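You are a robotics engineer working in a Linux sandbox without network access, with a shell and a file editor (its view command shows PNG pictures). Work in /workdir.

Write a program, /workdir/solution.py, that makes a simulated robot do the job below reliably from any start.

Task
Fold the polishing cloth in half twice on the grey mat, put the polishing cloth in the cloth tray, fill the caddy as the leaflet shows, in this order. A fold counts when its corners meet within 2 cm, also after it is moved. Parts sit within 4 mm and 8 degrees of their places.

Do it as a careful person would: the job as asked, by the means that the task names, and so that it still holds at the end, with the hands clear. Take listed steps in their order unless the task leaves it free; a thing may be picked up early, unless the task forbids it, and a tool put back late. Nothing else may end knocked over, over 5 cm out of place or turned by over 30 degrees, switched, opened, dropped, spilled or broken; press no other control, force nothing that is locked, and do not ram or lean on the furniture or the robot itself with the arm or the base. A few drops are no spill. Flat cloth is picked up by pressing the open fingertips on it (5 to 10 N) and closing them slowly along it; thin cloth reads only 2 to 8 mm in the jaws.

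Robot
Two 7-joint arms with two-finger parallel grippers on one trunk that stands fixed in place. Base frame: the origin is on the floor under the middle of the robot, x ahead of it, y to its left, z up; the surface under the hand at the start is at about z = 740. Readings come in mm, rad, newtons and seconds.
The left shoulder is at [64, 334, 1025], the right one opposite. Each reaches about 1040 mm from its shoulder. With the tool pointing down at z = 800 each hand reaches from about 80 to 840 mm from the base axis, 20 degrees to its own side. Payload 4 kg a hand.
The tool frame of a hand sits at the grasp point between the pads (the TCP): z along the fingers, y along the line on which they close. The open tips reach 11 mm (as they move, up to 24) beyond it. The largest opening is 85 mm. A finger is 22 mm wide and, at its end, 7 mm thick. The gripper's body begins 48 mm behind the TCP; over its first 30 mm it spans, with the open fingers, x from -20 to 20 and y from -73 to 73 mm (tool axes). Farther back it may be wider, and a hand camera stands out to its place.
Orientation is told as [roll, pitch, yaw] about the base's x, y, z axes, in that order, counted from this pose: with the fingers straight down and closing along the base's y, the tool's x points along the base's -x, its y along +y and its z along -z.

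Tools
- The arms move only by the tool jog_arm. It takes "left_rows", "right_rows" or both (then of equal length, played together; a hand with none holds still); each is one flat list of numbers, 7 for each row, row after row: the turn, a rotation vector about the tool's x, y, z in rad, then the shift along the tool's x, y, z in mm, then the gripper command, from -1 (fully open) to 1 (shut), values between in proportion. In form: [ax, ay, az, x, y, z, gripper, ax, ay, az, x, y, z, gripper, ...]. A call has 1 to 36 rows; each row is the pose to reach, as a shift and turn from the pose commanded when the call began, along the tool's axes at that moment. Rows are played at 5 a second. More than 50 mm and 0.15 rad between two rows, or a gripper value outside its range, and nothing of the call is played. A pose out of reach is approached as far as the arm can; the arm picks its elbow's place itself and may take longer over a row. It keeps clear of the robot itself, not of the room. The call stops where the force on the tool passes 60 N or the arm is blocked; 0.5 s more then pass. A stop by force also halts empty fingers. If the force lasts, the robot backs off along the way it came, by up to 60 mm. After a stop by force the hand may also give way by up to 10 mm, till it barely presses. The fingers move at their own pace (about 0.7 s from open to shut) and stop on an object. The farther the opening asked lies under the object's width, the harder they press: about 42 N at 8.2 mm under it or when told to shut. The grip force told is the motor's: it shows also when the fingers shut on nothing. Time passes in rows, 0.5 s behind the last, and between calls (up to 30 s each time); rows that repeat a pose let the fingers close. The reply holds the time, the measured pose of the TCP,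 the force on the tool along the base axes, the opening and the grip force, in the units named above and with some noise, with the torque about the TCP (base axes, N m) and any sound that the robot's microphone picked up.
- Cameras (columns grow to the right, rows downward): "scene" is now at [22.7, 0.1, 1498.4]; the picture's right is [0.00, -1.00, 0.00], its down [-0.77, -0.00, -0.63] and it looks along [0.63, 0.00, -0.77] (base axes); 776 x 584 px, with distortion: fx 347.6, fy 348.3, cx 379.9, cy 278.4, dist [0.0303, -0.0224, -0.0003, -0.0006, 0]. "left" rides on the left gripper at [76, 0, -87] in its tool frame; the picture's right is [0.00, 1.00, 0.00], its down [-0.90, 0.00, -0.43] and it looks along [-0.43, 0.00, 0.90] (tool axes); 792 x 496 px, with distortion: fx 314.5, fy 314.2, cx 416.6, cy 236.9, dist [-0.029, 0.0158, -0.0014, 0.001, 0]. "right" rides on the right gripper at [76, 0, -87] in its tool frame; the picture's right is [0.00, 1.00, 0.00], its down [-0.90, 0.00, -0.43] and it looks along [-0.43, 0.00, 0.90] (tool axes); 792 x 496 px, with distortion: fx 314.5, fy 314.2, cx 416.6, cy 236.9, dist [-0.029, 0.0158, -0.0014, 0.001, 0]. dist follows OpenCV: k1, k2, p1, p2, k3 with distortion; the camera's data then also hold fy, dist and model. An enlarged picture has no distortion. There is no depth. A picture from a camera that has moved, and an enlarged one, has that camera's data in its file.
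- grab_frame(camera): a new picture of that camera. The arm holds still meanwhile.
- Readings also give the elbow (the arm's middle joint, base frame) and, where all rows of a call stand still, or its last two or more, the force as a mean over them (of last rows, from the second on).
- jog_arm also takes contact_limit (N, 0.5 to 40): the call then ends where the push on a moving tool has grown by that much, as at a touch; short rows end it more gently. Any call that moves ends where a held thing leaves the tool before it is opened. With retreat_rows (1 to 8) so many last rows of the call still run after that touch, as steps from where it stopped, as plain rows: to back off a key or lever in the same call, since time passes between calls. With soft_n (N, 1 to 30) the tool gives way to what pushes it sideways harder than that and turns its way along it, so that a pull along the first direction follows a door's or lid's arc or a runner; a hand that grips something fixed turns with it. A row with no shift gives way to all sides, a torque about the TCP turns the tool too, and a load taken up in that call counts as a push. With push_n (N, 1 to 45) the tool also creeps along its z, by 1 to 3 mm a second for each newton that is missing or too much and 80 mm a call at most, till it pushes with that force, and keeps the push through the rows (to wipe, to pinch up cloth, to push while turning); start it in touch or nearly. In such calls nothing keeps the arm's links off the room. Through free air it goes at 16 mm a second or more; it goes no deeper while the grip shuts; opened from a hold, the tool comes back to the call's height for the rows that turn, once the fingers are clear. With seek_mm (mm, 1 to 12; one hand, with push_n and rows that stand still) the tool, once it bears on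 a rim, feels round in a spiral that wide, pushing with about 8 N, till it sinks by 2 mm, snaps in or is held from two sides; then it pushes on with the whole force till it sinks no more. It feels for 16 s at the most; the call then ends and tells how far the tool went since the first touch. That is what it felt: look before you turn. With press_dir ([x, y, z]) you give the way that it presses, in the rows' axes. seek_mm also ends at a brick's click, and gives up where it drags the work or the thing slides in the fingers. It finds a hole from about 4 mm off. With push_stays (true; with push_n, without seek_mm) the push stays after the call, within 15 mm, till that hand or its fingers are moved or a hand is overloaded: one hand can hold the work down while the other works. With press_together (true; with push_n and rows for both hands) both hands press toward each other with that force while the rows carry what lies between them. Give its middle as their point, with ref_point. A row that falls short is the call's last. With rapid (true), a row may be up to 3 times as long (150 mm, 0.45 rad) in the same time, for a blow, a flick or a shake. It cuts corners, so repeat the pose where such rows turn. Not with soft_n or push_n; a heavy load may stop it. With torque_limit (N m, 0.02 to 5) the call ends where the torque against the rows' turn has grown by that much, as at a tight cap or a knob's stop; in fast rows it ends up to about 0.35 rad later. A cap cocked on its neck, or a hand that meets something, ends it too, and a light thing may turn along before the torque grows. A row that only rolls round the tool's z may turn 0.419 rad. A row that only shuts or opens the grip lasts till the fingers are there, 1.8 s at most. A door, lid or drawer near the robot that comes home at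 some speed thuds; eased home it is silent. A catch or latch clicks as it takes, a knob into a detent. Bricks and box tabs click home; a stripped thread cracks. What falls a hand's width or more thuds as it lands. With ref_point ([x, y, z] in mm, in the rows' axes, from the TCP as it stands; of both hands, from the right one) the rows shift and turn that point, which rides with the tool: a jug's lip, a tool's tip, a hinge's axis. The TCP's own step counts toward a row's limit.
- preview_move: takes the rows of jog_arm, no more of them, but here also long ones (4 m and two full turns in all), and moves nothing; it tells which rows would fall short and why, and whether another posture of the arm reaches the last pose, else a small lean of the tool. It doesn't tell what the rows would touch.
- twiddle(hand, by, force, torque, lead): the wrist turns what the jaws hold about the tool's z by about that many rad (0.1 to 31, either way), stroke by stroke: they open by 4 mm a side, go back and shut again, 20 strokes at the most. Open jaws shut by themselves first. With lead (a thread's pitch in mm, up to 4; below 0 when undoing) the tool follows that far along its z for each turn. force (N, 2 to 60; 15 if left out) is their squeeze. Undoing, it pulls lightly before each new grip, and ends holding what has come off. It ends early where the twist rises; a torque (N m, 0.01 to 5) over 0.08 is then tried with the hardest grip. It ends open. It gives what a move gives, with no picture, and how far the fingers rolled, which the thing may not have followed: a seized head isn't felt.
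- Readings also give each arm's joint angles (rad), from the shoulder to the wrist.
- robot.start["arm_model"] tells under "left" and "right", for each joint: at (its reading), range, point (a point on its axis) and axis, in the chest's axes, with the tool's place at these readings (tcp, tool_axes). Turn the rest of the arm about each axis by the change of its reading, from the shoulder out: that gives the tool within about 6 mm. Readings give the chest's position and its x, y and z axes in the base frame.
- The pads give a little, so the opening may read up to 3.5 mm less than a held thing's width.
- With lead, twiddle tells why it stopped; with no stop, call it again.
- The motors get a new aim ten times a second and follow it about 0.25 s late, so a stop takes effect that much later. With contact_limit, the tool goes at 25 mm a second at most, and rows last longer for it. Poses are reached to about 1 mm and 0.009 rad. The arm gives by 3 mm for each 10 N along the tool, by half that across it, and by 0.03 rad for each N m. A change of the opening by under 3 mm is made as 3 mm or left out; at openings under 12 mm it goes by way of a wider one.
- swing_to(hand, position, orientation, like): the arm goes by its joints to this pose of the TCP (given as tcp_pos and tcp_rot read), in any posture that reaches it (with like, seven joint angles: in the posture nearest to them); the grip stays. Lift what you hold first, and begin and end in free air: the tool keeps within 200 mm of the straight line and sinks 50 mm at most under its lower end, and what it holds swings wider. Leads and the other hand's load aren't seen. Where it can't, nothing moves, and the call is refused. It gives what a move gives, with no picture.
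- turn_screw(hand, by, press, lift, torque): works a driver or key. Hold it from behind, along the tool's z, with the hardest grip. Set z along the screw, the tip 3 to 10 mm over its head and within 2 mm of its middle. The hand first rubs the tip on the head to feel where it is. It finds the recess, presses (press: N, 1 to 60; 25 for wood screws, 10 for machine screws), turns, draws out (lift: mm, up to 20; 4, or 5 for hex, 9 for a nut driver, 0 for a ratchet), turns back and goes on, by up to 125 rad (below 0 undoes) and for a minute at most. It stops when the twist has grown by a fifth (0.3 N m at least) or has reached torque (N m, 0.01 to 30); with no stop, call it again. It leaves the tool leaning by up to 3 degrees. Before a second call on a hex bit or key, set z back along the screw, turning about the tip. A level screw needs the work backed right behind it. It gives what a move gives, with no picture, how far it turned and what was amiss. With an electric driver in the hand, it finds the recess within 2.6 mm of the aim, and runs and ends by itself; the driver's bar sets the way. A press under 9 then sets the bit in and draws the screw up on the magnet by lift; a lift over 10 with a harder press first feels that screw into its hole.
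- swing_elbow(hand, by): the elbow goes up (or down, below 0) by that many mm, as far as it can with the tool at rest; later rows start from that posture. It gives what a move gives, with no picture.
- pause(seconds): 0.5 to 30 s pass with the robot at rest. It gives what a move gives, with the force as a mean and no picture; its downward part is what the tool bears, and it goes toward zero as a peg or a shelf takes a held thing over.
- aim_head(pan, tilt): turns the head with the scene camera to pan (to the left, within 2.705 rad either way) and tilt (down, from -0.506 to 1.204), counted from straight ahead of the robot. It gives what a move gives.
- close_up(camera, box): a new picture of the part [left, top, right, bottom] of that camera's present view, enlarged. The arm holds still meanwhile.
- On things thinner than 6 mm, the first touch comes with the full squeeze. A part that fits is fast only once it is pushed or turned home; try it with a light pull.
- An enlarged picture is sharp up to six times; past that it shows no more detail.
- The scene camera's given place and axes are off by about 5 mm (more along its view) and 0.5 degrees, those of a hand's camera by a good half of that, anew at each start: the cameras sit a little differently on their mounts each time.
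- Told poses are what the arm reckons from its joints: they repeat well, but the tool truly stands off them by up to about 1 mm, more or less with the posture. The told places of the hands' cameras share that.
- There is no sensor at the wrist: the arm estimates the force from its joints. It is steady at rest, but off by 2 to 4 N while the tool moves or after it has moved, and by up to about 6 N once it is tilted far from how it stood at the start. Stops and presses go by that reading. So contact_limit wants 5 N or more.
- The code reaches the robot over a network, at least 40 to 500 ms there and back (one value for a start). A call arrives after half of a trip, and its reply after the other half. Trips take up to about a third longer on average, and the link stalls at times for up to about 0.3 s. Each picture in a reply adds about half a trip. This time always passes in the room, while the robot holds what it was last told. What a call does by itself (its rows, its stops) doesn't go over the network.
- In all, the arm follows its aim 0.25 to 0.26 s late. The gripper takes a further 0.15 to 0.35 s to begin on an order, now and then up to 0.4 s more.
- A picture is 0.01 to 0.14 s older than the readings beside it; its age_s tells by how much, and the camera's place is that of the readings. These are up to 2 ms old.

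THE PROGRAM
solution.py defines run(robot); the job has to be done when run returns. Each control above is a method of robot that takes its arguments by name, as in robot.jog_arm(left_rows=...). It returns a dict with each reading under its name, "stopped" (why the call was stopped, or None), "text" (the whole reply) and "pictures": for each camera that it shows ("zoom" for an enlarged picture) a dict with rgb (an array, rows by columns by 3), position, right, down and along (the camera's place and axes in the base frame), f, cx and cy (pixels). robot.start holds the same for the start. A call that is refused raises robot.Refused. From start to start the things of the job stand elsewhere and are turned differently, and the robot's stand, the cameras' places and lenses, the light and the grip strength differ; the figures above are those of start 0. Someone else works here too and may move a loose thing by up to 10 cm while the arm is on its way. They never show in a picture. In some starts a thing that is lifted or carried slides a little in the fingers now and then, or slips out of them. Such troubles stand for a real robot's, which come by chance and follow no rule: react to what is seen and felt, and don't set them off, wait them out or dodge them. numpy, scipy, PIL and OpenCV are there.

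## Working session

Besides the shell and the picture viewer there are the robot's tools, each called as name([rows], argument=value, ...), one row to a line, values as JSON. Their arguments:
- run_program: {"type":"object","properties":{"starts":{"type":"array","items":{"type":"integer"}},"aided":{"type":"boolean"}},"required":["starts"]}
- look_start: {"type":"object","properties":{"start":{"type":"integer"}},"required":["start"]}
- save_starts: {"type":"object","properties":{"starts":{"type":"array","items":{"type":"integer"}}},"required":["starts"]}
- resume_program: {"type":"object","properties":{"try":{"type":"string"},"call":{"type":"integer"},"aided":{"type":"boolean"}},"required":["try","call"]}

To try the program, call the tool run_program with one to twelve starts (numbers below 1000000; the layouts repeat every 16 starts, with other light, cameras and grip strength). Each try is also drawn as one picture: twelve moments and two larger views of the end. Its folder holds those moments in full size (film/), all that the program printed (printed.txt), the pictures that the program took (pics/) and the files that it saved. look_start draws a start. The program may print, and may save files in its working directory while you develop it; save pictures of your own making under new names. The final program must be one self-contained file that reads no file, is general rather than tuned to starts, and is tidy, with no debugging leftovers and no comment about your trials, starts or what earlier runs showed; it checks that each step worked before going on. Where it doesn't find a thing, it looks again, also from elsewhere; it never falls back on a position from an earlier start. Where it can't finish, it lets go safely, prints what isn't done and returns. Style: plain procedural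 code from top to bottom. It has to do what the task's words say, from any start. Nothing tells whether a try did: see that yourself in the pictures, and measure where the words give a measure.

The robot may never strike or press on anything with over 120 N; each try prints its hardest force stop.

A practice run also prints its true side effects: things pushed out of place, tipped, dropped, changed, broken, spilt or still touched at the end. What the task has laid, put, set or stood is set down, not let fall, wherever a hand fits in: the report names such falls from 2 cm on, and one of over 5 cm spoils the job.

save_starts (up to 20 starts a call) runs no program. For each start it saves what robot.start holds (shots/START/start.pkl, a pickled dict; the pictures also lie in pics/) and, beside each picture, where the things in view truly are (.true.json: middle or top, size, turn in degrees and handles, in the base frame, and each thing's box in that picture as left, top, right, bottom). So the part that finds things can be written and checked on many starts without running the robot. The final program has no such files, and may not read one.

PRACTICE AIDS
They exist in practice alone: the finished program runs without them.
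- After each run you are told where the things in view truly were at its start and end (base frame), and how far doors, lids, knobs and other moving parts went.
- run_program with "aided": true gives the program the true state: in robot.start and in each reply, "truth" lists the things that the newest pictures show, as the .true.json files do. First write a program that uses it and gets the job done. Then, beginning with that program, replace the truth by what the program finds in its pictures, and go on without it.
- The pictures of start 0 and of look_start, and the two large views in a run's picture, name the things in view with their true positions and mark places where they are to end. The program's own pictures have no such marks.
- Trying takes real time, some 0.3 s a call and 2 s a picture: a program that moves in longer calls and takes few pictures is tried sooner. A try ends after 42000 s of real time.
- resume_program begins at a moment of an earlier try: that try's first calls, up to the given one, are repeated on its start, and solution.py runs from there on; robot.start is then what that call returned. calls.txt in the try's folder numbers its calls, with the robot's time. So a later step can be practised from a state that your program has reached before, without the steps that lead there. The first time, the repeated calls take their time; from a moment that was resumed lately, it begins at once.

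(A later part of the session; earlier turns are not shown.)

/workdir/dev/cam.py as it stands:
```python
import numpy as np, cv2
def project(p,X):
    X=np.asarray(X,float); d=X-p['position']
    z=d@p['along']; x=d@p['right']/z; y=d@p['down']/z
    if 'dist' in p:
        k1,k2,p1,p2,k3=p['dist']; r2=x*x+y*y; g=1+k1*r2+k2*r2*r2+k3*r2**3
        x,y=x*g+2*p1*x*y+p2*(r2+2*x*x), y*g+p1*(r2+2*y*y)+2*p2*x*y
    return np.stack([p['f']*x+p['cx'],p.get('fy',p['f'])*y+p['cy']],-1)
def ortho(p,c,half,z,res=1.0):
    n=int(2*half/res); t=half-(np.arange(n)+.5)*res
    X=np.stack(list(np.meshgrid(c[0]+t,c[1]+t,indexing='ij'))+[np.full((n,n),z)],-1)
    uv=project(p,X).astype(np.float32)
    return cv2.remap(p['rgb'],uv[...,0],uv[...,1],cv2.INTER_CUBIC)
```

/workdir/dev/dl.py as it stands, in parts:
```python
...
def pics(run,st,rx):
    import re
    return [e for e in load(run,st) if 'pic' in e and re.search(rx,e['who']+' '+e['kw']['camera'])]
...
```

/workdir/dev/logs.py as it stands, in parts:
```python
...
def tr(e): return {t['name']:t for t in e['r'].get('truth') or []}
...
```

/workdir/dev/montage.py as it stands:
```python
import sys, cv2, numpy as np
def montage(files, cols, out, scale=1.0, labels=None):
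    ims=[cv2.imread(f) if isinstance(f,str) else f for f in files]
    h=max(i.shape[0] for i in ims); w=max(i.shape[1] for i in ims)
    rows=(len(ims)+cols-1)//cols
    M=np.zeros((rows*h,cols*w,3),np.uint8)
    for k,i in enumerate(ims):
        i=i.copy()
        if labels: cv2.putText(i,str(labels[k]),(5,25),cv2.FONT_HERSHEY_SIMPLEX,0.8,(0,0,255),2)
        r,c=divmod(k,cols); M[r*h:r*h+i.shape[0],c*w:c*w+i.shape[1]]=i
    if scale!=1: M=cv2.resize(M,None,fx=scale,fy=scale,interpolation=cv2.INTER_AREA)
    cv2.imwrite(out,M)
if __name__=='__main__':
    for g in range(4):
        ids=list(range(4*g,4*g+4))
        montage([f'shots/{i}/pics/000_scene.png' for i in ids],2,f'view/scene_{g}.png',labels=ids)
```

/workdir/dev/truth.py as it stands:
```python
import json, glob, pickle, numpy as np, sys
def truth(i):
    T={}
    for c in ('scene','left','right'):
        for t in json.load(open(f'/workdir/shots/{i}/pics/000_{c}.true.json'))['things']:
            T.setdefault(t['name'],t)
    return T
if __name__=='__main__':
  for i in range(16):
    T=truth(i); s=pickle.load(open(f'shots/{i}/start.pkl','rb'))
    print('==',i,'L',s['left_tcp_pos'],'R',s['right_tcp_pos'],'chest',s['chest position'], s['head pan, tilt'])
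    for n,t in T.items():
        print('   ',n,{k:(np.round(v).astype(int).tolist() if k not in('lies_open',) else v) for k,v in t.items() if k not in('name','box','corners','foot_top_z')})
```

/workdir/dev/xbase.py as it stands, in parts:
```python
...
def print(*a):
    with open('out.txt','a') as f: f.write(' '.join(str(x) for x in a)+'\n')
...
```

```bash
cd /workdir; cat src/f_parts.py src/x_run.py src/z_dev.py
```

```text
# ---------------------------------------------------------------- the parts and the caddy

def survey():
    """Find the caddy and the loose parts with the head, and from above where that fails."""
    for hand in HANDS:
        park(hand)
    missing = ["caddy"] + [name for name in PARTS if name not in state["seated"]]
    for spot in (None, (100, 200), (330, 200), (200, 480)):
        if spot is None:
            view = look("scene", vec(state["front"] + 210, state["wall"] + 370, TABLE), 310)
        else:
            p = vec(min(state["front"] + spot[0], 640), state["wall"] + spot[1], 1020)
            travel("right", p, upright(X), state["gap"]["right"])
            view = look("right", level(p, TABLE), 300)
        for name in list(missing):
            place = find_caddy(view) if name == "caddy" else "caddy" in state and find_part(view, name)
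            if place:
                (state if name == "caddy" else state["parts"])[name] = place
                missing.remove(name)
        if not missing:
            break
    note('survey', missing, state.get('caddy'), *[x for p in state['parts'].values() for x in p]) #dbg
    need("caddy" not in missing, "the caddy is not to be seen")
    for name in missing:
        state["parts"].pop(name, None)


def grip_poses(name, foot, axis, lean, flip, depth=0.0):
    """Poses that hold the part with the tool leaning off its axis; the jaws close level."""
    if axis[2] > 0.9:
        sides = [heading(angle) for angle in np.arange(24) * np.pi / 12]
    else:
        sides = [unit(np.cross(axis, np.cross(axis, Z)))]
    point = foot + PARTS[name]["grip"] * axis
    for side in sides:
        z = np.sin(lean) * side - np.cos(lean) * axis
        x = flip * (np.cos(lean) * side + np.sin(lean) * axis)
        yield point - depth * z, np.column_stack([x, np.cross(z, x), z])


def best_pose(poses, gap, others, near, rise):
    """The pose with most room round it and above it, and its merit."""
    def merit(p, R):
        room = min(clearance("right", p, R, gap, others), 18)
        if room > -20:
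            room = min(room, clearance("right", p + rise * Z, R, gap, others))
        return room + 10 * min(posture("right", p, R)[2], 0.45) - 1.5 * norm(turn_between(near, R))
    return max(((merit(p, R), p, R) for p, R in poses), key=lambda option: option[0])


def plan_grip(name, goal_axis, goal_foot):
    """The best way to take the part and bring it to its goal: merit, lean, flip, depth and the pose to take it."""
    part, (foot, axis) = PARTS[name], state["parts"][name]
    others, gap = obstacles(name), part["width"] + 20
    tall = part["shape"][-1][1][-1][0] - part["grip"] > 45
    if axis[2] > 0.9:
        leans = (0.55, 0.75) if tall else (0, 0.3, 0.55, 0.75)
    else:
        leans = (0.8, 1.0, 1.2) if goal_axis[2] > 0.9 else (np.pi / 2, 1.25, 1.9)
    plans = []
    for lean in leans:
        for flip in (1, -1) if lean else (1,):
            poses, depth = list(grip_poses(name, foot, axis, lean, flip)), 0.0
            if axis[2] < 0.9:
                p, R = poses[0]
                lowest = p[2] + tip_length(part["width"]) * R[2, 2] - 9 * abs(R[2, 0])
                depth = max(TABLE + 2 - lowest, 0) / -R[2, 2]
                poses = [(p - depth * R[:, 2], R)]
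            taking, p, R = best_pose(poses, gap, others, upright(X), 100)
            placing = best_pose(grip_poses(name, goal_foot, goal_axis, lean, flip, depth), gap - 6, others, R, 70)[0]
            plans.append((min(taking, placing) + 0.2 * max(taking, placing) - 5 * lean + flip, lean, flip, depth, p, R))
    return max(plans, key=lambda plan: plan[0])


def holds(name):
    return width("right") > PARTS[name]["squeeze"] + 2


def take(name, goal_axis, goal_foot):
    """Pick a part up, after a close look at it. Returns the lean, flip and depth of the grip."""
    part = PARTS[name]
    gap = part["width"] + 20
    for _ in range(4):
        merit, lean, flip, depth, p, R = plan_grip(name, goal_axis, goal_foot)
        note('plan', name, merit, lean, flip, depth, p, R[:, 2], R[:, 0]) #dbg
        need(merit > -8, f"the {name} can't be reached")
        travel("right", p + 100 * Z, R, gap)
        old_foot, old_axis = state["parts"][name]
        old_point = old_foot + part["grip"] * old_axis
        place = find_part(look("right", old_foot + 55 * old_axis, 95), name)
        need(place is not None, f"the {name} is not where it was")
        foot, axis = state["parts"][name] = place
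        point = foot + part["grip"] * axis
        if norm(point - old_point) < 14 and axis @ old_axis > 0.98:
            break
    else:
        raise Failed(f"the {name} won't stay put")
    R = spin(Z, 0 if axis[2] > 0.9 else bearing(axis) - bearing(old_axis)) @ R
    p = point - depth * R[:, 2]
    need(move({"right": [(p + 95 * Z, R)]}), "the hand was stopped")
    need(move({"right": (p,)}, hold=1, contact_limit=9), f"the hand met something on its way to the {name}")
    move({"right": (None, None, part["squeeze"])}, hold=5)
    note('took', name, foot, axis, width('right'), state['now']['right_finger_force']) #dbg
    need(holds(name), f"the jaws missed the {name}")
    state["held"] = name, R.T @ (foot - p), R.T @ axis
    state["load"] = part_spheres(*state["held"])
    del state["parts"][name]
    need(move({"right": (p + 22 * Z,)}, step=15), f"the {name} slipped")
    return lean, flip, depth


def check_grip(view):
    """See how the held part sits in the jaws now."""
    name, foot, axis = state["held"]
    p, R = pose("right")
    grip, across = PARTS[name]["grip"], np.cross(Y, axis)

    def shifted(q):
        turned = spin(Y, q[3]) @ axis
        return foot + grip * (axis - turned) + q[0] * across + q[1] * Y + q[2] * axis, turned

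    pixels = np.clip(project(view, part_spheres(name, p + R @ foot, R @ axis)[:, :3]), 0, np.array(view["rgb"].shape[1::-1]) - 1)
    score = part_matcher(view, name, pixels, 0.9 * view["f"] / norm(p - view["place"]))

    def likely(q):
        new_foot, new_axis = shifted(q)
        return score(p + R @ new_foot, R @ new_axis) - vec(0.005, 0.005, 0.04, 0.02) @ np.log1p((q / vec(3, 1, 1.5, 0.02)) ** 2)

    q, quality = max((best_fit(likely, np.zeros(4), size * vec(1, 0.3, 1, 0.02)) for size in (1, -8)), key=lambda fit: fit[1])
    note('grip', name, q[:3], np.degrees(q[3]), quality, likely(np.zeros(4))) #dbg
    need(quality > 0.3, f"the {name} is not in the jaws as it should be")
    state["held"] = name, *shifted(q)


def holding_pose(R, goal_foot):
    """The pose near R that has the held part upright with its foot at the goal."""
    _, foot, axis = state["held"]
    tipped = np.cross(R @ axis, Z)
    R = spin(tipped, np.arcsin(norm(tipped))) @ R
    return goal_foot - R @ foot, R


def let_go():
    """Open the jaws and draw the hand up."""
    name, state["held"] = state["held"][0], None
    move({"right": (None, None, min(width("right") + 15, OPEN))}, hold=3)
    p, R = state["aim"]["right"]
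    rise = next(z for z in (100, 85, 70, 55, 0) if z == 0 or posture("right", p + z * Z, R)[2] > 0.05)
    need(move({"right": (p + rise * Z,)}, step=20, hold=1), f"the hand was stopped as it left the {name}")


def is_seated(view, name):
    """Whether the view shows the part upright in its hole."""
    shape = [(shade, [(max(h, HOLE_DEPTH), r) for h, r in profile]) for shade, profile in PARTS[name]["shape"]]
    foot = hole(name)
    pixels = np.clip(project(view, part_spheres(name, foot, Z)[:, :3]), 0, np.array(view["rgb"].shape[1::-1]) - 1)
    margin = 32 * view["f"] / norm(foot - view["place"])
    score = matcher(view, PARTS[name]["colour"], [(shade, rings(profile)) for shade, profile in shape], pixels, margin)
    shift, quality = best_fit(lambda q: score(foot + level(q), np.eye(3)), (0, 0), (2, 2))
    note('seated', name, shift, quality) #dbg
    return quality > 0.4 and norm(shift) < 4.5


def insert(name, lean, flip, depth):
    """Bring the held part over its hole, line it up by sight and push it home."""
    R, rim, touched = None, HOLE_DEPTH * Z, False
    for _ in range(7):
        if R is None:
            poses = grip_poses(name, hole(name), Z, lean, flip, depth)
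            R = best_pose(poses, PARTS[name]["width"] + 14, obstacles(), state["aim"]["right"][1], 70)[2]
            travel("right", *holding_pose(R, hole(name) + rim + 20 * Z), state["gap"]["right"], name)
        view, old = look("right", hole(name) + rim + 15 * Z, 85), hole(name)
        caddy = find_caddy(view)
        if caddy is None:
            caddy = find_caddy(look("scene", state["caddy"][0], 200))
        need(caddy is not None, "the caddy is not where it was")
        state["caddy"] = caddy
        check_grip(view)
        if norm(hole(name) - old) > 14:
            R = None
            continue
        p, R = holding_pose(R, hole(name) + rim + 4 * Z)
        far = norm(level(p - pose("right")[0])) > 3
        need(move({"right": (p + 6 * Z * far, R)}, step=10, hold=2), f"the {name} slipped")
        if far:
            continue
        lag = level(p - pose("right")[0])
        home = p - rim - 4 * Z
        move({"right": [(p + lag,), (home + lag - 6 * Z,)]}, step=4, contact_limit=6)
        note('down', name, lag, pose('right')[0] - home, state['now']['right_wrist_force']) #dbg
        short = pose("right")[0][2] - home[2]
        if short > 14 and not touched:
            _, foot, axis = state["held"]
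            state["held"], touched = (name, foot - (short - HOLE_DEPTH + 1) * axis, axis), True
        elif short > 5:
            move({"right": (None,)}, hold=3, push_n=14, seek_mm=4, press_dir=[float(v) for v in -R[2]])
            note('sought', name, pose('right')[0] - home) #dbg
        need(holds(name), f"the {name} slipped")
        if pose("right")[0][2] < home[2] + 8:
            let_go()
            view = look("right", hole(name) + 50 * Z, 110)
            state["caddy"] = find_caddy(view) or state["caddy"]
            need(is_seated(view, name), f"the {name} is not in its hole")
            state["seated"].append(name)
            return
        need(move({"right": (pose("right")[0] + 9 * Z, R)}, step=10, hold=1), f"the {name} slipped")
    raise Failed(f"the {name} won't go into its hole")


def near_cloth(p, margin):
    return norm(level(p - vec(*TRUTH['polishing cloth']['centre']))) < 100 + margin #dbg


def free_spots(name, allowed):
    """Places on the mat where the part could be set down with room round it, the nearest first."""
    others = obstacles(name)
    here = state["parts"][name][0] if name in state["parts"] else pose("right")[0]
    spots = grid(state["front"] + np.arange(45, 460, 20), state["wall"] + np.arange(55, 640, 20), TABLE).reshape(-1, 3)
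    spots = [p for p in spots if on_mat(p, 40) and allowed(p)]
    room = [distance(np.array([[*p + z * Z, PARTS[name]["width"] / 2] for z in (14, 60)]), others) for p in spots]
    costs = [norm(level(p - here)) + 6 * max(60 - r, 0) + max(norm(level(p - SHOULDER["right"])) - 620, 0) * 3
             + 3 * max(state["wall"] + 110 - p[1], 0) for p, r in zip(spots, room)]
    return [spots[k] for k in np.argsort(costs) if room[k] > 15]


def set_down(name, p, R):
    """Lower the held thing onto the mat at this pose and leave it."""
    travel("right", p + 22 * Z, R, state["gap"]["right"], name)
    move({"right": (p - 12 * Z,)}, step=5, contact_limit=5)
    need(pose("right")[0][2] < p[2] + 17, f"the {name} met something as it was lowered")
    move({"right": (pose("right")[0],)})
    let_go()


def shift_part(name, goals):
    """Move a part to the first of these places (foot, axis) that the hand can manage."""
    foot, axis = next((goal for goal in goals if plan_grip(name, goal[1], goal[0])[0] > 5), (None, None))
    need(foot is not None, f"there is no place to put the {name}")
    lean, flip, depth = take(name, axis, foot)
    poses = grip_poses(name, foot, axis, lean, flip, depth)
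    set_down(name, *best_pose(poses, PARTS[name]["width"] + 14, obstacles(), state["aim"]["right"][1], 70)[1:])
    state["parts"][name] = foot, axis


def fill_hole(name):
    """Put a part into its hole. One that lies badly for that is first turned in the open."""
    survey()
    need(name in state["parts"], f"the {name} is not to be seen")
    if state["parts"][name][1][2] < 0.9 and plan_grip(name, Z, hole(name))[0] < 8:
        others = obstacles(name)
        spots = free_spots(name, lambda p: p[1] > state["wall"] + 300 and p[0] > state["front"] + 110)
        goals = [lying(name, *p[:2], np.pi * 0.85) for p in spots]
        shift_part(name, [goal for goal in goals if distance(part_spheres(name, *goal), others) > 60 and not near_cloth(goal[0], 130)][:4])
    insert(name, *take(name, Z, hole(name)))


# ---------------------------------------------------------------- the job

def get_ready(robot):
    """Bring the arms into a known posture, find the things and tune the cameras to the arms."""
    start = robot.start
    state.update(robot=robot, now=start, gap=dict.fromkeys(HANDS, OPEN), held=None, parts={}, seated=[], cameras={},
                 fix=dict.fromkeys((*HANDS, "scene"), np.zeros(6)))
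    state["aim"] = {hand: pose(hand) for hand in HANDS}
    for hand in HANDS:
        view, (p, R) = view_of(start["pictures"][hand]), pose(hand)
        state["cameras"][hand] = dict(view, place=R.T @ (view["place"] - p), axes=view["axes"] @ R)
    robot.aim_head(pan=0, tilt=0.9)
    state["cameras"]["scene"] = view_of(robot.grab_frame(camera="scene")["pictures"]["scene"])
    move({"left": (vec(400, 300, 1020),), "right": (vec(430, -230, 1020),)})
    swing("left", vec(300, 420, 1000), upright(X))
    swing("right", vec(380, -260, 1000), upright(X))
    move({"right": (vec(215, -320, 1000),)}, hold=1)
    view = look("scene", vec(560, -60, TABLE), 480)
    tray = find_tray(view)
    need(tray is not None, "the tray is not to be seen")
    state["tray"] = tray[0]
    find_bounds(view, tray[0])
    note('bounds', state['front'], state['wall'], *state['leaflet']) #dbg
    survey()
    calibrate()


def calibrate():
    """Tune the hand cameras on the fingers, then the head's on where they see the tray and the caddy."""
    for _ in range(3):
        before = state["tray"], state["caddy"][0]
        R = pointed(upright(X), X, 0.5)
        travel("left", before[0] + vec(-105, 0, 220), R, OPEN)
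        travel("right", vec(before[1][0] - 40, max(before[1][1], state["wall"] + 150), 950), R, OPEN)
        tuned = [calibrate_hand_camera(hand) for hand in HANDS]
        close = find_tray(look("left", before[0], 175)), find_caddy(look("right", before[1], 130))
        for hand in HANDS:
            park(hand)
        view = look("scene", (before[0] + before[1]) / 2, 380)
        seen = find_tray(view), find_caddy(view)
        need(seen[0] and seen[1], "the tray or the caddy is not to be seen")
        state["tray"], state["caddy"] = seen[0][0], seen[1]
        if all(tuned) and all(close) and all(norm(a[0] - b) < 4 for a, b in zip(seen, before)):
            break
    else:
        raise Failed("the cameras can't be tuned")
    true, pixels = np.array([place for place, _ in close]), project(view, np.array([place for place, _ in seen]))
    doubt = vec(3, 3, 6, 0.005, 0.005, 0.005)
    state["fix"]["scene"] = doubt * least_squares(
        lambda q: np.append((project(corrected(view, q * doubt), true) - pixels) * 2, q), np.zeros(6)).x
    state["tray"], state["caddy"] = true[0], close[1]
    find_bounds(corrected(view, state["fix"]["scene"]), true[0])
    note('calib', true, state['fix']['scene'][:3], state['fix']['scene'][3:] * 1000, state['front'], state['wall']) #dbg


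def free_hands():
    """After a mishap: set down what is held, open the jaws and lift the hands."""
    for hand in HANDS:
        state["aim"][hand] = pose(hand)
    if state["held"] and holds(state["held"][0]):
        name, foot, axis = state["held"]
        p, R = pose("right")
        move({"right": (p + 30 * Z,)}, step=15)
        spot = free_spots(name, lambda spot: True)[0]
        set_down(name, spot - R @ foot, R)
    state["held"] = None
    for hand in HANDS:
        p, R = state["aim"][hand]
        if p[2] < 860:
            move({hand: [(p + 2 * Z, None, min(width(hand) + 15, OPEN)), (p + 2 * Z,), (p + 90 * Z,)]}, step=20)


def attempt(step, *arguments, tries=4):
    """Do a step, starting it afresh after a mishap."""
    for _ in range(tries):
        try:
            return step(*arguments)
        except (Failed, state["robot"].Refused) as trouble:
            note('FAILED', step.__name__, *arguments, trouble) #dbg
            last = str(trouble)
            free_hands()
    raise Failed(last)


# ---- dev only
import os, re, sys, pickle, time, traceback
say = print
LOG = []
def note(*a):
    def f(x):
        if isinstance(x, np.ndarray): return str(np.round(x, 2 if x.size and abs(x).max() < 7 else 0).tolist()).replace('.0,', ',').replace('.0]', ']').replace(' ', '')
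        if isinstance(x, (float, np.floating)): return f'{x:.2f}'
        return str(x)
    with open('out.txt', 'a') as o: o.write(' '.join(f(x) for x in a) + '\n')
def variant():
    m = re.search(r'start(\d+)', os.getcwd()); return int(m.group(1)) // 16 if m else None
TRUTH = {}
def true_corners(): return np.array(TRUTH['polishing cloth']['own_corners'])
class Spy:
    def __init__(s, robot):
        s.r = robot; s.start = robot.start; s.Refused = robot.Refused; s.n = 0; s.t0 = time.time(); s.clock = 0
        for t in robot.start.get('truth', []): TRUTH[t['name']] = t
    def __getattr__(s, name):
        def call(**kw):
            who = '<'.join(f.name for f in traceback.extract_stack()[::-1][1:5] if f.name not in ('move', 'look', 'run', '<module>', '<listcomp>'))
            try: r = getattr(s.r, name)(**kw)
            except s.Refused as e: note('REFUSED', name, who, e); raise
            s.n += 1; s.clock = r.get('clock', s.clock)
            for t in r.get('truth') or []: TRUTH[t['name']] = t
            e = dict(n=s.n, name=name, who=who, kw=kw, r={k: v for k, v in r.items() if k != 'pictures'}, aim=dict(state.get('aim', {})))
            for k, p in (r.get('pictures') or {}).items():
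                e['pic'] = dict(p, rgb=cv2.imencode('.jpg', np.ascontiguousarray(p['rgb']), [1, 97, cv2.IMWRITE_JPEG_SAMPLING_FACTOR, cv2.IMWRITE_JPEG_SAMPLING_FACTOR_444])[1]); e['fix'] = dict(state.get('fix', {}))
            with open('log.pkl', 'ab') as o: pickle.dump(e, o)
            t = f'#{s.n} [{s.clock:.0f} {time.time()-s.t0:.0f}] {name[:5]} {who}'
            if 'left_tcp_pos' in r:
                for h in HANDS:
                    if h + '_rows' in kw or kw.get('hand') == h:
                        t += f" |{h[0]} {r[h+'_tcp_pos']} F{np.round(r[h+'_wrist_force']).astype(int).tolist()} w{r[h+'_gripper_width']} e{np.round(r[h+'_elbow']).astype(int).tolist()} j{np.min(JOINT_LIMIT-np.abs(r[h+'_joint angles'])):.2f}"
                ex = [l for l in r['text'].split('\n') if l and not l.startswith(('clock', 'left_', 'right_', 'chest', 'head', 'left joints', 'right joints', 'truth'))]
                t += ' ' + ' '.join(ex)[:260]
            else: t += ' ' + kw.get('camera', '')
            note(t.replace(', ', ','))
            return r
        return call
main_run = globals().get('run')
def run(robot):
    try: (globals().get('experiment') or main_run)(Spy(robot))
    except Exception:
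        note(traceback.format_exc()); say(traceback.format_exc()[-600:])
```

```bash
cd /workdir; cat dev/g2.py dev/logs.py dev/dl.py dev/ed.py dev/build.sh; ls runs | tail -12; for s in 4 11; do echo == $s; grep -v '^#' runs/014_start$s/out.txt | grep -v '^part\|^caddy\|^go\|^tray' | cut -c1-200; done
```

```text
def experiment(robot):
    get_ready(robot)
    for name in PARTS:
        try: attempt(fill_hole,name,tries=3)
        except Failed as e: say('gave up',name,e)
    park('right'); look('scene',state['caddy'][0]+40*Z,130)
import glob,pickle,numpy as np,cv2,sys
sys.path.insert(0,'/workdir/dev')
from cam import project; from montage import montage
def load(run,st):
    d=glob.glob(f'/workdir/runs/{int(run):03d}_start{st}')+glob.glob(f'/workdir/runs/{int(run):03d}_start{st}_*'); L=[]
    with open(d[0]+'/log.pkl','rb') as f:
        while True:
            try: L.append(pickle.load(f))
            except EOFError: break
    return L
def starts(run): return sorted(int(d.split('start')[1].split('_')[0]) for d in glob.glob(f'/workdir/runs/{int(run):03d}_start*'))
def pic(e): return dict(e['pic'],rgb=cv2.imdecode(e['pic']['rgb'],1))
def tr(e): return {t['name']:t for t in e['r'].get('truth') or []}
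def draw(e,mark=True):
    p=pic(e); im=p['rgb'][...,::-1].copy(); T=tr(e)
    if mark and 'polishing cloth' in T:
        for k,u in enumerate(np.clip(project(p,T['polishing cloth']['own_corners']),-999,9999).astype(int)):
            cv2.circle(im,tuple(u.tolist()),4,(255,0,0),-1); cv2.putText(im,str(k),tuple(u.tolist()),0,.8,(0,0,255),2)
    return im
if __name__=='__main__':
    # logs.py RUN starts|all scale cols SEL   SEL: python list of picture indices, '#n,n' call numbers, or a regex on the caller
    import re
    run=sys.argv[1]; sts=starts(run) if sys.argv[2]=='all' else sys.argv[2].split(','); sel=sys.argv[5]; ims=[];lab=[]
    for st in sts:
        P=[e for e in load(run,st) if 'pic' in e]
        if sel[0]=='[': E=[P[i] if -len(P)<=i<len(P) else None for i in eval(sel)]
        elif sel[0]=='#': E=[e for e in P if e['n'] in eval(sel[1:]+',')]
        else: E=[e for e in P if re.search(sel,e['who']+' '+e['kw'].get('camera',''))]
        for e in E:
            ims.append(draw(e) if e else np.zeros((9,9,3),np.uint8)); lab.append(f"{st} #{e['n']} {e['who'][:28]}" if e else '')
    montage(ims,int(sys.argv[4]),'/workdir/view/a.png',float(sys.argv[3]),lab); print(len(ims))
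import sys,importlib; sys.path.insert(0,'/workdir'); sys.path.insert(0,'/workdir/dev')
import glob
exec(''.join(open(f).read() for f in sorted(glob.glob('/workdir/src/[a-y]_*.py'))),globals())
from logs import load,starts,pic,tr
from montage import montage
from truth import truth
def note(*a): print(*[np.round(x,2) if isinstance(x,(float,np.ndarray)) else x for x in a])
def V(e): return view_of(pic(e))
def bgr(v): return np.ascontiguousarray(v['rgb'][...,::-1])
def show(ims,cols=3,scale=1,lab=None): montage(ims,cols,'/workdir/view/a.png',scale,lab)
def VV(e):
    v=V(e); f=e.get('fix',{}).get(e['kw']['camera'])
    return develop(corrected(v,f) if f is not None else v)
def pics(run,st,rx):
    import re
    return [e for e in load(run,st) if 'pic' in e and re.search(rx,e['who']+' '+e['kw']['camera'])]
def over(v,name,foot,axis,im=None,col=(255,0,255)):
    im=bgr(v).copy() if im is None else im
    for sh,pr in PARTS[name]['shape']:
        cv2.polylines(im,[cv2.convexHull((project(v,foot+rings(pr)@axes_along(axis).T)*16).astype(np.int32))],True,col,1,cv2.LINE_AA,4)
    return im
def world(st):
    T=truth(st%16); m=vec(*T['grey mat']['top']); state.update(front=m[0]-345,wall=m[1]-458,seated=[],parts={})
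    state['leaflet']=vec(m[0]+120,m[1]+35,740),vec(m[0]+120,m[1]-365,740); state['cameras']={'scene':{'place':vec(23,0,1498)}}
    return T
def ed(f,*pairs):
    p='/workdir/src/'+f; s=open(p).read()
    for a,b in zip(pairs[::2],pairs[1::2]):
        if isinstance(a,tuple):
            i=s.index(a[0]); j=s.index(a[1],i) if a[1] else len(s); s=s[:i]+b+s[j:]
        else:
            assert a in s, (f,a); s=s.replace(a,b)
    open(p,'w').write(s)
#!/bin/bash
# dev/build.sh [experiment files]  -> solution.py with the spy;   dev/build.sh final -> clean solution.py
cd /workdir
if [ "$1" = final ]; then cat src/[a-y]_*.py | grep -v '#dbg$' > solution.py; else cat src/[a-y]_*.py "$@" src/z_dev.py > solution.py; fi
python3 -m py_compile solution.py && date
013_start0
013_start11
013_start13
013_start4
013_start7
013_start8
014_start0
014_start11
014_start12
014_start4
014_start7
014_start8
== 4
bounds 445.89 -581.83 [862,60,740] [870,-360,740]
survey [] (array([ 622.04241045, -455.75033979,  768.        ]), np.float64(1.5893088964255808)) [801,-439,740] [0,0,1] [704,-443,740] [0,0,1] [557,-288,748] [-0.48,-0.88,0] [510,-555,740] [0,0,1]
handcal left [1.52,3.24,-4.4] 0.98
handcal right [1.39,-1.24,1.99] 0.96
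calib [[669,199,740],[624,-450,768]] [1,-0,14] [0.03,-0.32,4.06] 450.04 -588.76
survey [] (array([ 624.4835416 , -450.66946736,  768.        ]), np.float64(1.5970266662496568)) [801,-434,740] [0,0,1] [705,-438,740] [0,0,1] [560,-285,748] [-0.47,-0.88,0] [511,-555,740] [0,0,1]
plan cleaner bottle 25.23 0.30 1 0.00 [801,-434,812] [0.3,0,-0.96] [0.96,0,0.3]
took cleaner bottle [797,-432,740] [0,0,1] 33.20 18.70
grip cleaner bottle [0.73,-0.77,-0.21] 0.06 0.94 0.86
down cleaner bottle [0.63,-0.36,0] [0.27,0.56,-0.01] [1.5, -1.2, 1.0]
seated cleaner bottle [0.41,-0.09] 1.09
survey [] (array([ 624.76376121, -450.49774993,  768.        ]), np.float64(1.5939185715080189)) [705,-438,740] [0,0,1] [560,-285,748] [-0.48,-0.88,0] [511,-555,740] [0,0,1]
plan dust blower 5.42 0.55 1 0.00 [705,-438,799] [0.26,-0.45,-0.85] [0.43,-0.74,0.52]
took dust blower [706,-440,740] [0,0,1] 43.70 11.40
grip dust blower [0.76,0.88,-5.98] 0.22 0.87 0.81
down dust blower [-0.07,0.21,0] [0.17,-0.01,-5.37] [1.7, -0.7, -0.1]
seated dust blower [1.79,-0.19] 0.96
survey [] (array([ 624.73282285, -450.49833287,  768.        ]), np.float64(1.5931256877578968)) [560,-285,748] [-0.48,-0.88,0] [511,-555,740] [0,0,1]
plan swab tube 15.22 0.30 -1 0.00 [511,-555,812] [-0,-0.3,-0.96] [0,0.96,-0.3]
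took swab tube [509,-556,740] [0,0,1] 24.80 20.20
grip swab tube [-0.19,-0.43,-0.03] -0.67 0.87 0.85
down swab tube [-0.71,0.93,0] [-0,0,24] [1.2, 0.5, -1.1]
grip swab tube [2.14,-0.16,-1.28] -0.05 0.57 0.52
down swab tube [-0.55,-0.28,0] [0,-0,21] [0.6, -1.0, -0.8]
sought swab tube [-2.85,-3.32,-2.28]
seated swab tube [7,27] 0.00
FAILED fill_hole swab tube the swab tube is not in its hole
survey [] (array([ 623.36653006, -450.46752555,  768.        ]), np.float64(1.579576157463578)) [560,-285,748] [-0.48,-0.88,0] [630,-492,740] [0,0,1]
plan swab tube 25.96 0 1 0.00 [630,-492,812] [0,0,-1] [0.26,0.97,0]
took swab tube [622,-491,740] [0,0,1] 24.50 19.50
grip swab tube [0.3,-0.76,-0] -0.29 0.88 0.86
down swab tube [-1.05,-0.21,0] [-0,1,19] [1.0, -0.3, 0.2]
grip swab tube [-1.5,-0.31,-0.47] -0.51 0.78 0.67
down swab tube [0.21,0.19,0] [-0,-0,21] [2.3, -0.6, 0.0]
sought swab tube [-3.81,-3.69,-2.16]
seated swab tube [-4.16,0.27] 0.86
survey [] (array([ 622.01016093, -450.78542633,  768.        ]), np.float64(1.5667624989693967)) [560,-285,748] [-0.47,-0.88,0]
plan lens brush 16.78 1.25 1 20.09 [527,-347,768] [0.15,0.28,-0.95] [-0.45,-0.84,-0.32]
took lens brush [560,-284,748] [-0.46,-0.89,0] 18.00 29.90
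REFUSED swing_to swing<travel<set_down<shift_part it found no way there; nothing moved
plan lens brush -0.73 0.80 -1 23.63 [621,64,765] [0.62,-0.32,-0.72] [0.64,-0.33,0.7]
took lens brush [692,22,748] [-0.91,0.41,0] 18.00 26.10
REFUSED swing_to swing<travel<insert<fill_hole it found no way there; nothing moved
grip lens brush [9,-1,-1] -0.01 0.77 0.68
grip lens brush [0.09,0.14,-0.49] -0.05 0.73 0.71
down lens brush [0.63,-0.05,0] [-0,0,21] [1.7, 0.1, -0.6]
grip lens brush [0.16,0.41,-0.65] -0.04 0.71 0.69
down lens brush [0.29,0.28,0] [1,-0,22] [2.2, 0.5, -0.2]
sought lens brush [0,0,21]
grip lens brush [18,1,-0] -0.04 0.57 0.50
grip lens brush [3.37,0.92,-0.11] -0.14 0.52 0.50
grip lens brush [2.12,0.15,-0.06] 0.02 0.62 0.61
grip lens brush [1.07,-0.01,-0.15] 0.05 0.67 0.66
FAILED fill_hole lens brush the lens brush won't go into its hole
survey [] (array([ 620.16620589, -443.20659217,  768.        ]), np.float64(1.5564795901430861)) [523,-443,740] [0,0,1]
plan lens brush 21.00 0.55 1 0.00 [523,-443,804] [0.14,-0.5,-0.85] [0.22,-0.82,0.52]
FAILED fill_hole lens brush the lens brush is not where it was
survey [] (array([ 620.19588885, -443.19620966,  768.        ]), np.float64(1.5565106377442355)) [523,-443,740] [0,0,1]
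plan lens brush 21.00 0.55 1 0.00 [523,-443,804] [0.14,-0.5,-0.85] [0.22,-0.82,0.52]
FAILED fill_hole lens brush the lens brush is not where it was
== 11
bounds 396.54 -546.73 [877,103,740] [860,-317,740]
survey [] (array([ 668.71994551, -358.94047239,  768.        ]), np.float64(3.0093572676689013)) [444,-474,740] [0,0,1] [651,-463,740] [0,0,1] [564,-496,740] [0,0,1] [504,-322,748] [-0.11,-0.99,0]
handcal left [0.1,2.82,-2.39] 0.99
handcal right [1.75,-2.73,-0.76] 0.99
calib [[618,250,740],[675,-361,768]] [-1,0,-9] [-0,1,10] 396.52 -539.61
survey [] (array([ 674.79825404, -360.7866906 ,  768.        ]), np.float64(3.0196423181917167)) [449,-479,740] [0,0,1] [658,-466,740] [0,0,1] [571,-501,740] [0,0,1] [508,-327,748] [-0.1,-1,0]
plan cleaner bottle 23.24 0.30 -1 0.00 [449,-479,812] [-0.21,-0.21,-0.96] [0.68,0.68,-0.3]
took cleaner bottle [445,-478,740] [0,0,1] 32.80 11.90
grip cleaner bottle [1.17,-0.02,0.09] 0.32 0.88 0.85
down cleaner bottle [-0.18,0.47,0] [-0,-0,23] [0.4, 1.2, -0.7]
grip cleaner bottle [1.99,-0.25,0.35] 0.83 0.80 0.73
down cleaner bottle [0.22,-0.6,0] [0,-1,23] [-0.3, 1.3, -2.7]
sought cleaner bottle [-8,-5,4]
seated cleaner bottle [-0.35,-0.82] 1.09
survey [] (array([ 676.07821285, -357.53882205,  768.        ]), np.float64(2.9953427472228302)) [659,-466,740] [0,0,1] [571,-500,740] [0,0,1] [507,-327,748] [-0.09,-1,0]
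plan dust blower 3.72 0.55 1 0.00 [659,-466,799] [0.14,-0.5,-0.85] [0.22,-0.82,0.52]
took dust blower [659,-468,740] [0,0,1] 44.00 9.40
grip dust blower [0.07,2.04,-6.41] 0.06 0.85 0.72
down dust blower [0.65,1.03,0] [0.75,0.57,-5.41] [1.0, 0.3, -1.6]
seated dust blower [-5.42,0.27] 0.96
FAILED fill_hole dust blower the dust blower is not in its hole
survey [] (array([ 675.89437121, -357.40862899,  768.        ]), np.float64(2.9943293211887054)) [571,-501,740] [0,0,1] [507,-327,748] [-0.09,-1,0] [664,-357,740] [0,0,1]
plan dust blower 1.38 0.55 1 0.00 [664,-357,799] [-0.26,-0.45,-0.85] [-0.43,-0.74,0.52]
took dust blower [659,-356,740] [0,0,1] 44.40 9.50
grip dust blower [-0.29,0.57,-0.43] 0.17 0.99 0.96
down dust blower [0.18,0.68,0] [0.72,0.02,-4.93] [0.7, 2.4, -1.2]
seated dust blower [-5.15,1.44] 0.97
FAILED fill_hole dust blower the dust blower is not in its hole
survey [] (array([ 675.26879386, -357.66927786,  768.        ]), np.float64(2.9999090725289843)) [571,-501,740] [0,0,1] [507,-327,748] [-0.09,-1,0] [662,-356,740] [0,0,1]
plan dust blower 0.36 0.55 1 0.00 [662,-356,799] [-0.26,-0.45,-0.85] [-0.43,-0.74,0.52]
FAILED fill_hole dust blower the hand met something on its way to the dust blower
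survey [] (array([ 674.70131   , -357.73240388,  768.        ]), np.float64(3.0019915572682296)) [571,-501,740] [0,0,1] [508,-327,748] [-0.1,-1,0] [662,-356,740] [0,0,1]
plan swab tube 12.37 0.30 -1 0.00 [571,-501,812] [-0,-0.3,-0.96] [0,0.96,-0.3]
took swab tube [569,-500,740] [0,0,1] 24.40 20.10
grip swab tube [-0.81,0.41,-0.63] -1.50 0.47 0.41
down swab tube [0.64,-0.54,0] [0,0,23] [1.4, -0.3, -0.9]
grip swab tube [22,1,-22] 0.37 0.35 0.16
grip swab tube [-2.21,0.1,-0.03] 0.38 0.62 0.59
grip swab tube [0.45,0.7,0] 0.07 0.62 0.60
down swab tube [0.42,-0.41,0] [0.58,-0.69,1.09] [0.5, -0.3, -1.2]
seated swab tube [-2.97,1.6] 0.77
survey [] (array([ 674.87713034, -357.71142564,  768.        ]), np.float64(3.0027398658397195)) [507,-327,748] [-0.09,-1,0] [662,-356,740] [0,0,1]
plan lens brush 16.19 1.57 1 17.45 [501,-391,766] [0,0,-1] [-0.09,-1,-0]
took lens brush [508,-327,748] [-0.08,-1,0] 18.10 16.80
plan lens brush -0.87 0.80 -1 23.63 [727,-207,765] [0.62,-0.32,-0.72] [0.64,-0.33,0.7]
took lens brush [799,-243,748] [-0.9,0.44,0] 18.10 15.70
REFUSED swing_to swing<travel<insert<fill_hole it found no way there; nothing moved
grip lens brush [5.93,-0.47,-0.13] -0.12 0.94 0.89
grip lens brush [-0.41,0.12,-0.05] -0.03 0.94 0.93
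down lens brush [-0.21,-0.14,0] [0,0,21] [1.6, 1.2, -3.1]
FAILED fill_hole lens brush the caddy is not where it was
survey [] (array([ 674.93688006, -357.72657719,  768.        ]), np.float64(3.0020739367187192)) [662,-357,740] [0,0,1] [663,-239,740] [0,0,1]
plan lens brush 15.13 0.55 1 0.00 [663,-239,804] [0.37,-0.37,-0.85] [0.6,-0.6,0.52]
FAILED fill_hole lens brush the lens brush is not where it was
survey [] (array([ 674.74839393, -357.70840453,  768.        ]), np.float64(3.0024205635619916)) [662,-357,740] [0,0,1] [663,-239,740] [0,0,1]
plan lens brush 9.20 0.55 1 0.00 [663,-239,804] [0.37,-0.37,-0.85] [0.6,-0.6,0.52]
FAILED fill_hole lens brush the lens brush is not where it was
```

```bash
cd /workdir; for s in 0 7 8 12; do echo == $s; grep -v '^#' runs/014_start$s/out.txt | grep -v '^part\|^caddy\|^go\|^tray\|^survey\|^bounds' | cut -c1-150; done
```

```text
== 0
handcal left [0.77,1.63,-3.33] 0.97
handcal right [-1.04,-2.35,5.01] 0.97
calib [[617,300,740],[622,-223,768]] [2.44,-1.85,-3.33] [-5,-7,9] 397.60 -487.52
plan cleaner bottle 9.49 0.75 1 0.00 [907,-446,812] [0.48,-0.48,-0.73] [0.52,-0.52,0.68]
took cleaner bottle [901,-444,740] [0,0,1] 32.90 16.30
grip cleaner bottle [-0.02,0.15,-0.42] 0.02 1.00 0.97
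down cleaner bottle [-0.69,0.25,0] [0.19,1.05,0.28] [-3.1, -1.5, 4.6]
seated cleaner bottle [0.06,1.08] 0.97
plan dust blower 12.83 0.55 -1 0.00 [617,-462,799] [-0,-0.52,-0.85] [0,0.85,-0.52]
took dust blower [618,-461,740] [0,0,1] 43.60 11.50
grip dust blower [1.11,-0.37,-0.11] 0.03 0.98 0.98
down dust blower [0.05,-0.14,0] [-0.35,-0.06,0.39] [-1.6, -2.0, 1.9]
seated dust blower [0.94,-0.07] 1.04
plan swab tube 26.82 0 1 0.00 [543,-400,812] [0,0,-1] [1,0,0]
took swab tube [541,-399,740] [0,0,1] 24.40 20.20
grip swab tube [1.95,0.01,-5.97] -0.46 0.73 0.57
down swab tube [0.12,0.48,0] [1,-0,20] [0.6, -0.5, 2.7]
grip swab tube [-1.62,-0.24,-0.59] -0.55 0.78 0.62
down swab tube [0.67,0.08,0] [0,0,21] [-1.8, -0.5, 2.4]
sought swab tube [0.83,0.02,-2.9]
seated swab tube [-0.99,0.21] 0.92
FAILED fill_hole lens brush there is no place to put the lens brush
FAILED fill_hole lens brush there is no place to put the lens brush
FAILED fill_hole lens brush there is no place to put the lens brush
== 7
handcal left [-1.94,-0.62,-0.17] 0.99
handcal right [-0,3,7] 0.97
calib [[517,300,740],[582,-227,768]] [-0.79,-0.05,-2.25] [-0,3,11] 297.77 -489.35
plan cleaner bottle 25.86 0 1 0.00 [332,-182,812] [0,0,-1] [1,0,0]
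took cleaner bottle [329,-180,740] [0,0,1] 33.20 15.20
grip cleaner bottle [1,0.07,-0.04] 0.04 0.78 0.72
down cleaner bottle [0.59,-0.16,0] [1,0,24] [0.3, -0.8, 0.9]
grip cleaner bottle [1.18,0.24,-0.06] -0.14 0.73 0.67
down cleaner bottle [0.41,0.02,0] [0,0,22] [1.9, 0.4, 0.2]
sought cleaner bottle [4,5,20]
grip cleaner bottle [2.86,-0.26,0.36] 0.13 0.71 0.52
down cleaner bottle [2.16,1.77,0] [1,-0,20] [0.4, -0.6, -0.3]
sought cleaner bottle [-3,2,17]
grip cleaner bottle [1.54,-0.22,0.28] 0.88 0.68 0.59
grip cleaner bottle [-0.66,-0.43,0.08] 4.61 0.74 0.70
down cleaner bottle [0.4,0.66,0] [1,1,20] [1.3, -0.8, -0.7]
sought cleaner bottle [-4.3,3.44,-5.55]
seated cleaner bottle [-1.53,0.09] 1.03
plan dust blower 23.14 0.55 1 0.00 [567,-424,799] [0.14,-0.5,-0.85] [0.22,-0.82,0.52]
took dust blower [566,-424,740] [0,0,1] 44.00 10.40
grip dust blower [0.2,0.25,-6.36] 0.26 0.91 0.84
down dust blower [0.23,0.44,0] [0.47,0.56,-5.16] [0.0, -1.0, 2.0]
seated dust blower [1.66,0.4] 0.95
plan swab tube 25.88 0 1 0.00 [429,-217,812] [0,0,-1] [1,0,0]
took swab tube [427,-217,740] [0,0,1] 24.40 18.20
grip swab tube [0.73,0.84,-0.52] -0.22 0.85 0.80
down swab tube [-0,-0.11,0] [0.3,0.21,-0.82] [0.6, -0.2, 0.5]
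seated swab tube [0.66,0.26] 0.95
FAILED fill_hole lens brush there is no place to put the lens brush
FAILED fill_hole lens brush there is no place to put the lens brush
FAILED fill_hole lens brush there is no place to put the lens brush
== 8
handcal left [-1.39,-1.15,0.19] 0.99
handcal right [-0.44,1.57,1.97] 0.99
calib [[468,250,740],[413,-268,768]] [1.55,0.79,1.38] [3,-2,12] 250.44 -538.34
plan cleaner bottle 0.70 0.30 -1 0.00 [479,-526,812] [-0,-0.3,-0.96] [0,0.96,-0.3]
FAILED fill_hole cleaner bottle the hand met something on its way to the cleaner bottle
plan cleaner bottle -0.10 0.30 -1 0.00 [479,-527,812] [-0,-0.3,-0.96] [0,0.96,-0.3]
FAILED fill_hole cleaner bottle the hand met something on its way to the cleaner bottle
plan cleaner bottle -0.14 0.30 -1 0.00 [479,-527,812] [-0,-0.3,-0.96] [0,0.96,-0.3]
FAILED fill_hole cleaner bottle the hand met something on its way to the cleaner bottle
plan dust blower 23.33 0.55 1 0.00 [632,-352,799] [0.26,-0.45,-0.85] [0.43,-0.74,0.52]
took dust blower [635,-353,740] [0,0,1] 43.00 12.90
grip dust blower [0.59,-1.88,-4.9] 0.03 0.85 0.75
down dust blower [0.23,-0.3,0] [0.07,0,-4.3] [1.4, 0.3, 2.3]
seated dust blower [-1.65,-1.18] 0.96
plan swab tube 25.14 0 1 0.00 [604,-208,812] [0,0,-1] [1,0,0]
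took swab tube [602,-209,740] [0,0,1] 24.50 24.00
grip swab tube [-0.38,0.41,-0.7] -0.87 0.82 0.78
down swab tube [-0.07,-0.21,0] [0.07,0.21,0.61] [1.6, 0.5, 2.9]
seated swab tube [0.05,-0.21] 0.94
plan lens brush 11.70 1.90 1 20.16 [318,-405,768] [-0.04,-0.32,-0.95] [-0.1,-0.94,0.32]
took lens brush [327,-348,748] [-0.11,-0.99,0] 17.80 33.80
plan lens brush 17.27 0.80 -1 23.63 [561,-206,765] [0.62,-0.32,-0.72] [0.64,-0.33,0.7]
took lens brush [635,-242,748] [-0.9,0.45,0] 17.80 30.40
grip lens brush [6.84,0.8,0.52] -0.10 0.92 0.85
grip lens brush [-0.45,0.27,0.19] -0.09 0.94 0.93
down lens brush [1.08,-0.26,0] [1,0,22] [1.2, -2.3, 1.8]
grip lens brush [-0.38,-0.2,-0.02] -0.14 0.95 0.94
down lens brush [0.15,0.04,0] [-0,-0,22] [1.5, -1.8, 1.8]
sought lens brush [-0,0,21]
grip lens brush [-0.85,-0.88,0.24] -0.00 0.94 0.91
down lens brush [1.35,-0.14,0] [0,0,22] [0.5, -2.6, 1.8]
sought lens brush [-1.35,-2.86,-2.23]
seated lens brush [-0.18,-0.91] 1.12
== 12
handcal left [-1.14,1.14,1.01] 1.00
handcal right [-3.15,0.68,6.99] 0.92
calib [[617,300,740],[708,-204,768]] [4.23,1.12,-1.01] [2,-12,6] 397.90 -489.26
plan cleaner bottle 25.45 0.30 1 0.00 [818,-343,812] [0.3,0,-0.96] [0.96,0,0.3]
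took cleaner bottle [813,-341,740] [0,0,1] 32.60 23.70
grip cleaner bottle [0.37,-0.11,-0.15] 0.15 0.82 0.80
down cleaner bottle [1.15,0.44,0] [0.55,0.26,-1.95] [-0.4, 0.5, -0.5]
seated cleaner bottle [1.34,1.04] 1.06
plan dust blower 9.41 0.55 1 0.00 [644,-396,799] [0.26,-0.45,-0.85] [0.43,-0.74,0.52]
took dust blower [646,-396,740] [0,0,1] 43.20 11.80
grip dust blower [1,-1,-8] 0.05 0.86 0.73
down dust blower [0.86,0.44,0] [0.84,0.16,-5.08] [0.8, 1.1, -1.6]
seated dust blower [4.19,2.66] 0.95
FAILED fill_hole dust blower the dust blower is not in its hole
plan dust blower 3.66 0.55 1 0.00 [696,-217,799] [-0,-0.52,-0.85] [-0,-0.85,0.52]
took dust blower [693,-215,740] [0,0,1] 43.50 11.60
grip dust blower [0.22,-2.07,-0.77] 0.11 0.96 0.84
down dust blower [-0.31,-0.26,0] [0.41,-0.04,-3.87] [-1.2, -1.0, 3.0]
seated dust blower [4.29,2.67] 0.96
FAILED fill_hole dust blower the dust blower is not in its hole
plan dust blower 3.55 0.55 1 0.00 [696,-217,799] [-0,-0.52,-0.85] [-0,-0.85,0.52]
took dust blower [693,-215,740] [0,0,1] 43.50 11.30
grip dust blower [0.06,-2.12,-0.64] 0.03 0.97 0.85
grip dust blower [0.4,-0.27,-0.46] 0.14 0.99 0.99
down dust blower [-0.66,0.25,0] [0,0,17] [-0.4, 1.5, -0.2]
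grip dust blower [-0.65,-0.46,-2.14] 0.10 0.91 0.85
down dust blower [0.19,-0,0] [-0,-0,20] [0.7, 2.1, -1.4]
sought dust blower [-1.29,3.4,-2.94]
seated dust blower [4.02,2.98] 0.95
FAILED fill_hole dust blower the dust blower is not in its hole
plan swab tube 14.22 0.30 -1 0.00 [474,-455,812] [-0,-0.3,-0.96] [0,0.96,-0.3]
took swab tube [471,-453,740] [0,0,1] 24.30 25.10
grip swab tube [0.39,-1.28,-0.33] -4.17 0.23 0.15
FAILED fill_hole swab tube the swab tube is not in the jaws as it should be
plan swab tube 27.21 0 1 0.00 [643,-115,812] [0,0,-1] [1,0,0]
took swab tube [642,-115,740] [0,0,1] 25.00 25.00
grip swab tube [0.33,0.2,-0.6] -0.70 0.86 0.83
down swab tube [0.37,-0.91,0] [0,-0,21] [1.8, 0.0, 1.6]
grip swab tube [-0.44,-0.62,-0.65] -0.45 0.85 0.77
down swab tube [0.72,-0.02,0] [0,0,21] [1.0, 0.1, 0.8]
sought swab tube [-4.72,6.02,-1.95]
seated swab tube [0.27,-0.05] 0.93
plan lens brush 12.23 1.57 -1 17.45 [529,-401,766] [-0,0,-1] [-0.25,0.97,0]
took lens brush [513,-340,748] [0.25,-0.97,0] 17.90 35.40
plan lens brush 8.52 1.00 1 22.01 [693,1,767] [0.48,-0.25,-0.84] [-0.75,0.38,-0.54]
took lens brush [765,-33,748] [-0.89,0.45,0] 17.90 31.50
REFUSED swing_to swing<travel<insert<fill_hole it found no way there; nothing moved
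FAILED fill_hole lens brush the caddy is not where it was
plan lens brush 17.56 0.55 1 0.00 [645,-116,804] [0.45,-0.26,-0.85] [0.74,-0.43,0.52]
plan lens brush -93.56 1.20 1 20.48 [590,-40,768] [-0.32,-0.16,-0.93] [0.83,0.42,-0.36]
FAILED fill_hole lens brush the lens brush can't be reached
plan lens brush 17.51 0.55 1 0.00 [645,-116,804] [0.45,-0.26,-0.85] [0.74,-0.43,0.52]
plan lens brush -95.08 1.20 1 20.48 [593,-42,768] [-0.33,-0.14,-0.93] [0.86,0.36,-0.36]
FAILED fill_hole lens brush the lens brush can't be reached
```

```bash
cd /workdir; python3 - <<'E'
exec(open('dev/dl.py').read())
for st in (4,11):
    print(st,[(e['n'],e['who'][:8]) for e in pics(14,st,'insert')])
e=pics(14,4,'insert')[0]; print(tr(e).keys()); print(tr(e).get('swab tube')); print([v for k,v in tr(e).items() if 'caddy' in k])
E
python3 dev/logs.py 14 4 0.5 4 insert
```

```text
4 [(32, 'insert<f'), (33, 'insert<f'), (38, 'insert<f'), (53, 'insert<f'), (54, 'insert<f'), (59, 'insert<f'), (74, 'insert<f'), (75, 'insert<f'), (79, 'insert<f'), (80, 'insert<f'), (86, 'insert<f'), (99, 'insert<f'), (100, 'insert<f'), (104, 'insert<f'), (105, 'insert<f'), (111, 'insert<f'), (143, 'insert<f'), (144, 'insert<f'), (146, 'insert<f'), (147, 'insert<f'), (151, 'insert<f'), (152, 'insert<f'), (157, 'insert<f'), (158, 'insert<f'), (160, 'insert<f'), (161, 'insert<f'), (163, 'insert<f'), (164, 'insert<f'), (166, 'insert<f'), (167, 'insert<f')]
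11 [(27, 'insert<f'), (31, 'insert<f'), (37, 'insert<f'), (52, 'insert<f'), (53, 'insert<f'), (58, 'insert<f'), (71, 'insert<f'), (72, 'insert<f'), (77, 'insert<f'), (102, 'insert<f'), (103, 'insert<f'), (107, 'insert<f'), (108, 'insert<f'), (110, 'insert<f'), (111, 'insert<f'), (113, 'insert<f'), (114, 'insert<f'), (119, 'insert<f'), (150, 'insert<f'), (152, 'insert<f'), (156, 'insert<f'), (157, 'insert<f')]
dict_keys(['polishing cloth', 'grey mat', 'tray', 'four-hole caddy', 'cleaner bottle', 'dust blower', 'swab tube', 'lens brush', 'caddy leaflet'])
{'name': 'swab tube', 'centre': [510.0, -555.0, 782.0], 'size': [25.0, 25.0, 84.0], 'yaw': -35.0, 'tilt': 0, 'foot_top_z': [740.0, 824.0]}
[{'name': 'four-hole caddy', 'centre': [624.0, -451.0, 754.0], 'size': [58.0, 204.0, 28.0], 'yaw': 1.0, 'tilt': 0, 'foot_top_z': [740.0, 768.0]}, {'name': 'caddy leaflet', 'centre': [953.0, -140.0, 873.0], 'size': [420.0, 193.0, 265.0], 'yaw': -89.0, 'tilt': 0, 'foot_top_z': [740.0, 1005.0]}]
30
```

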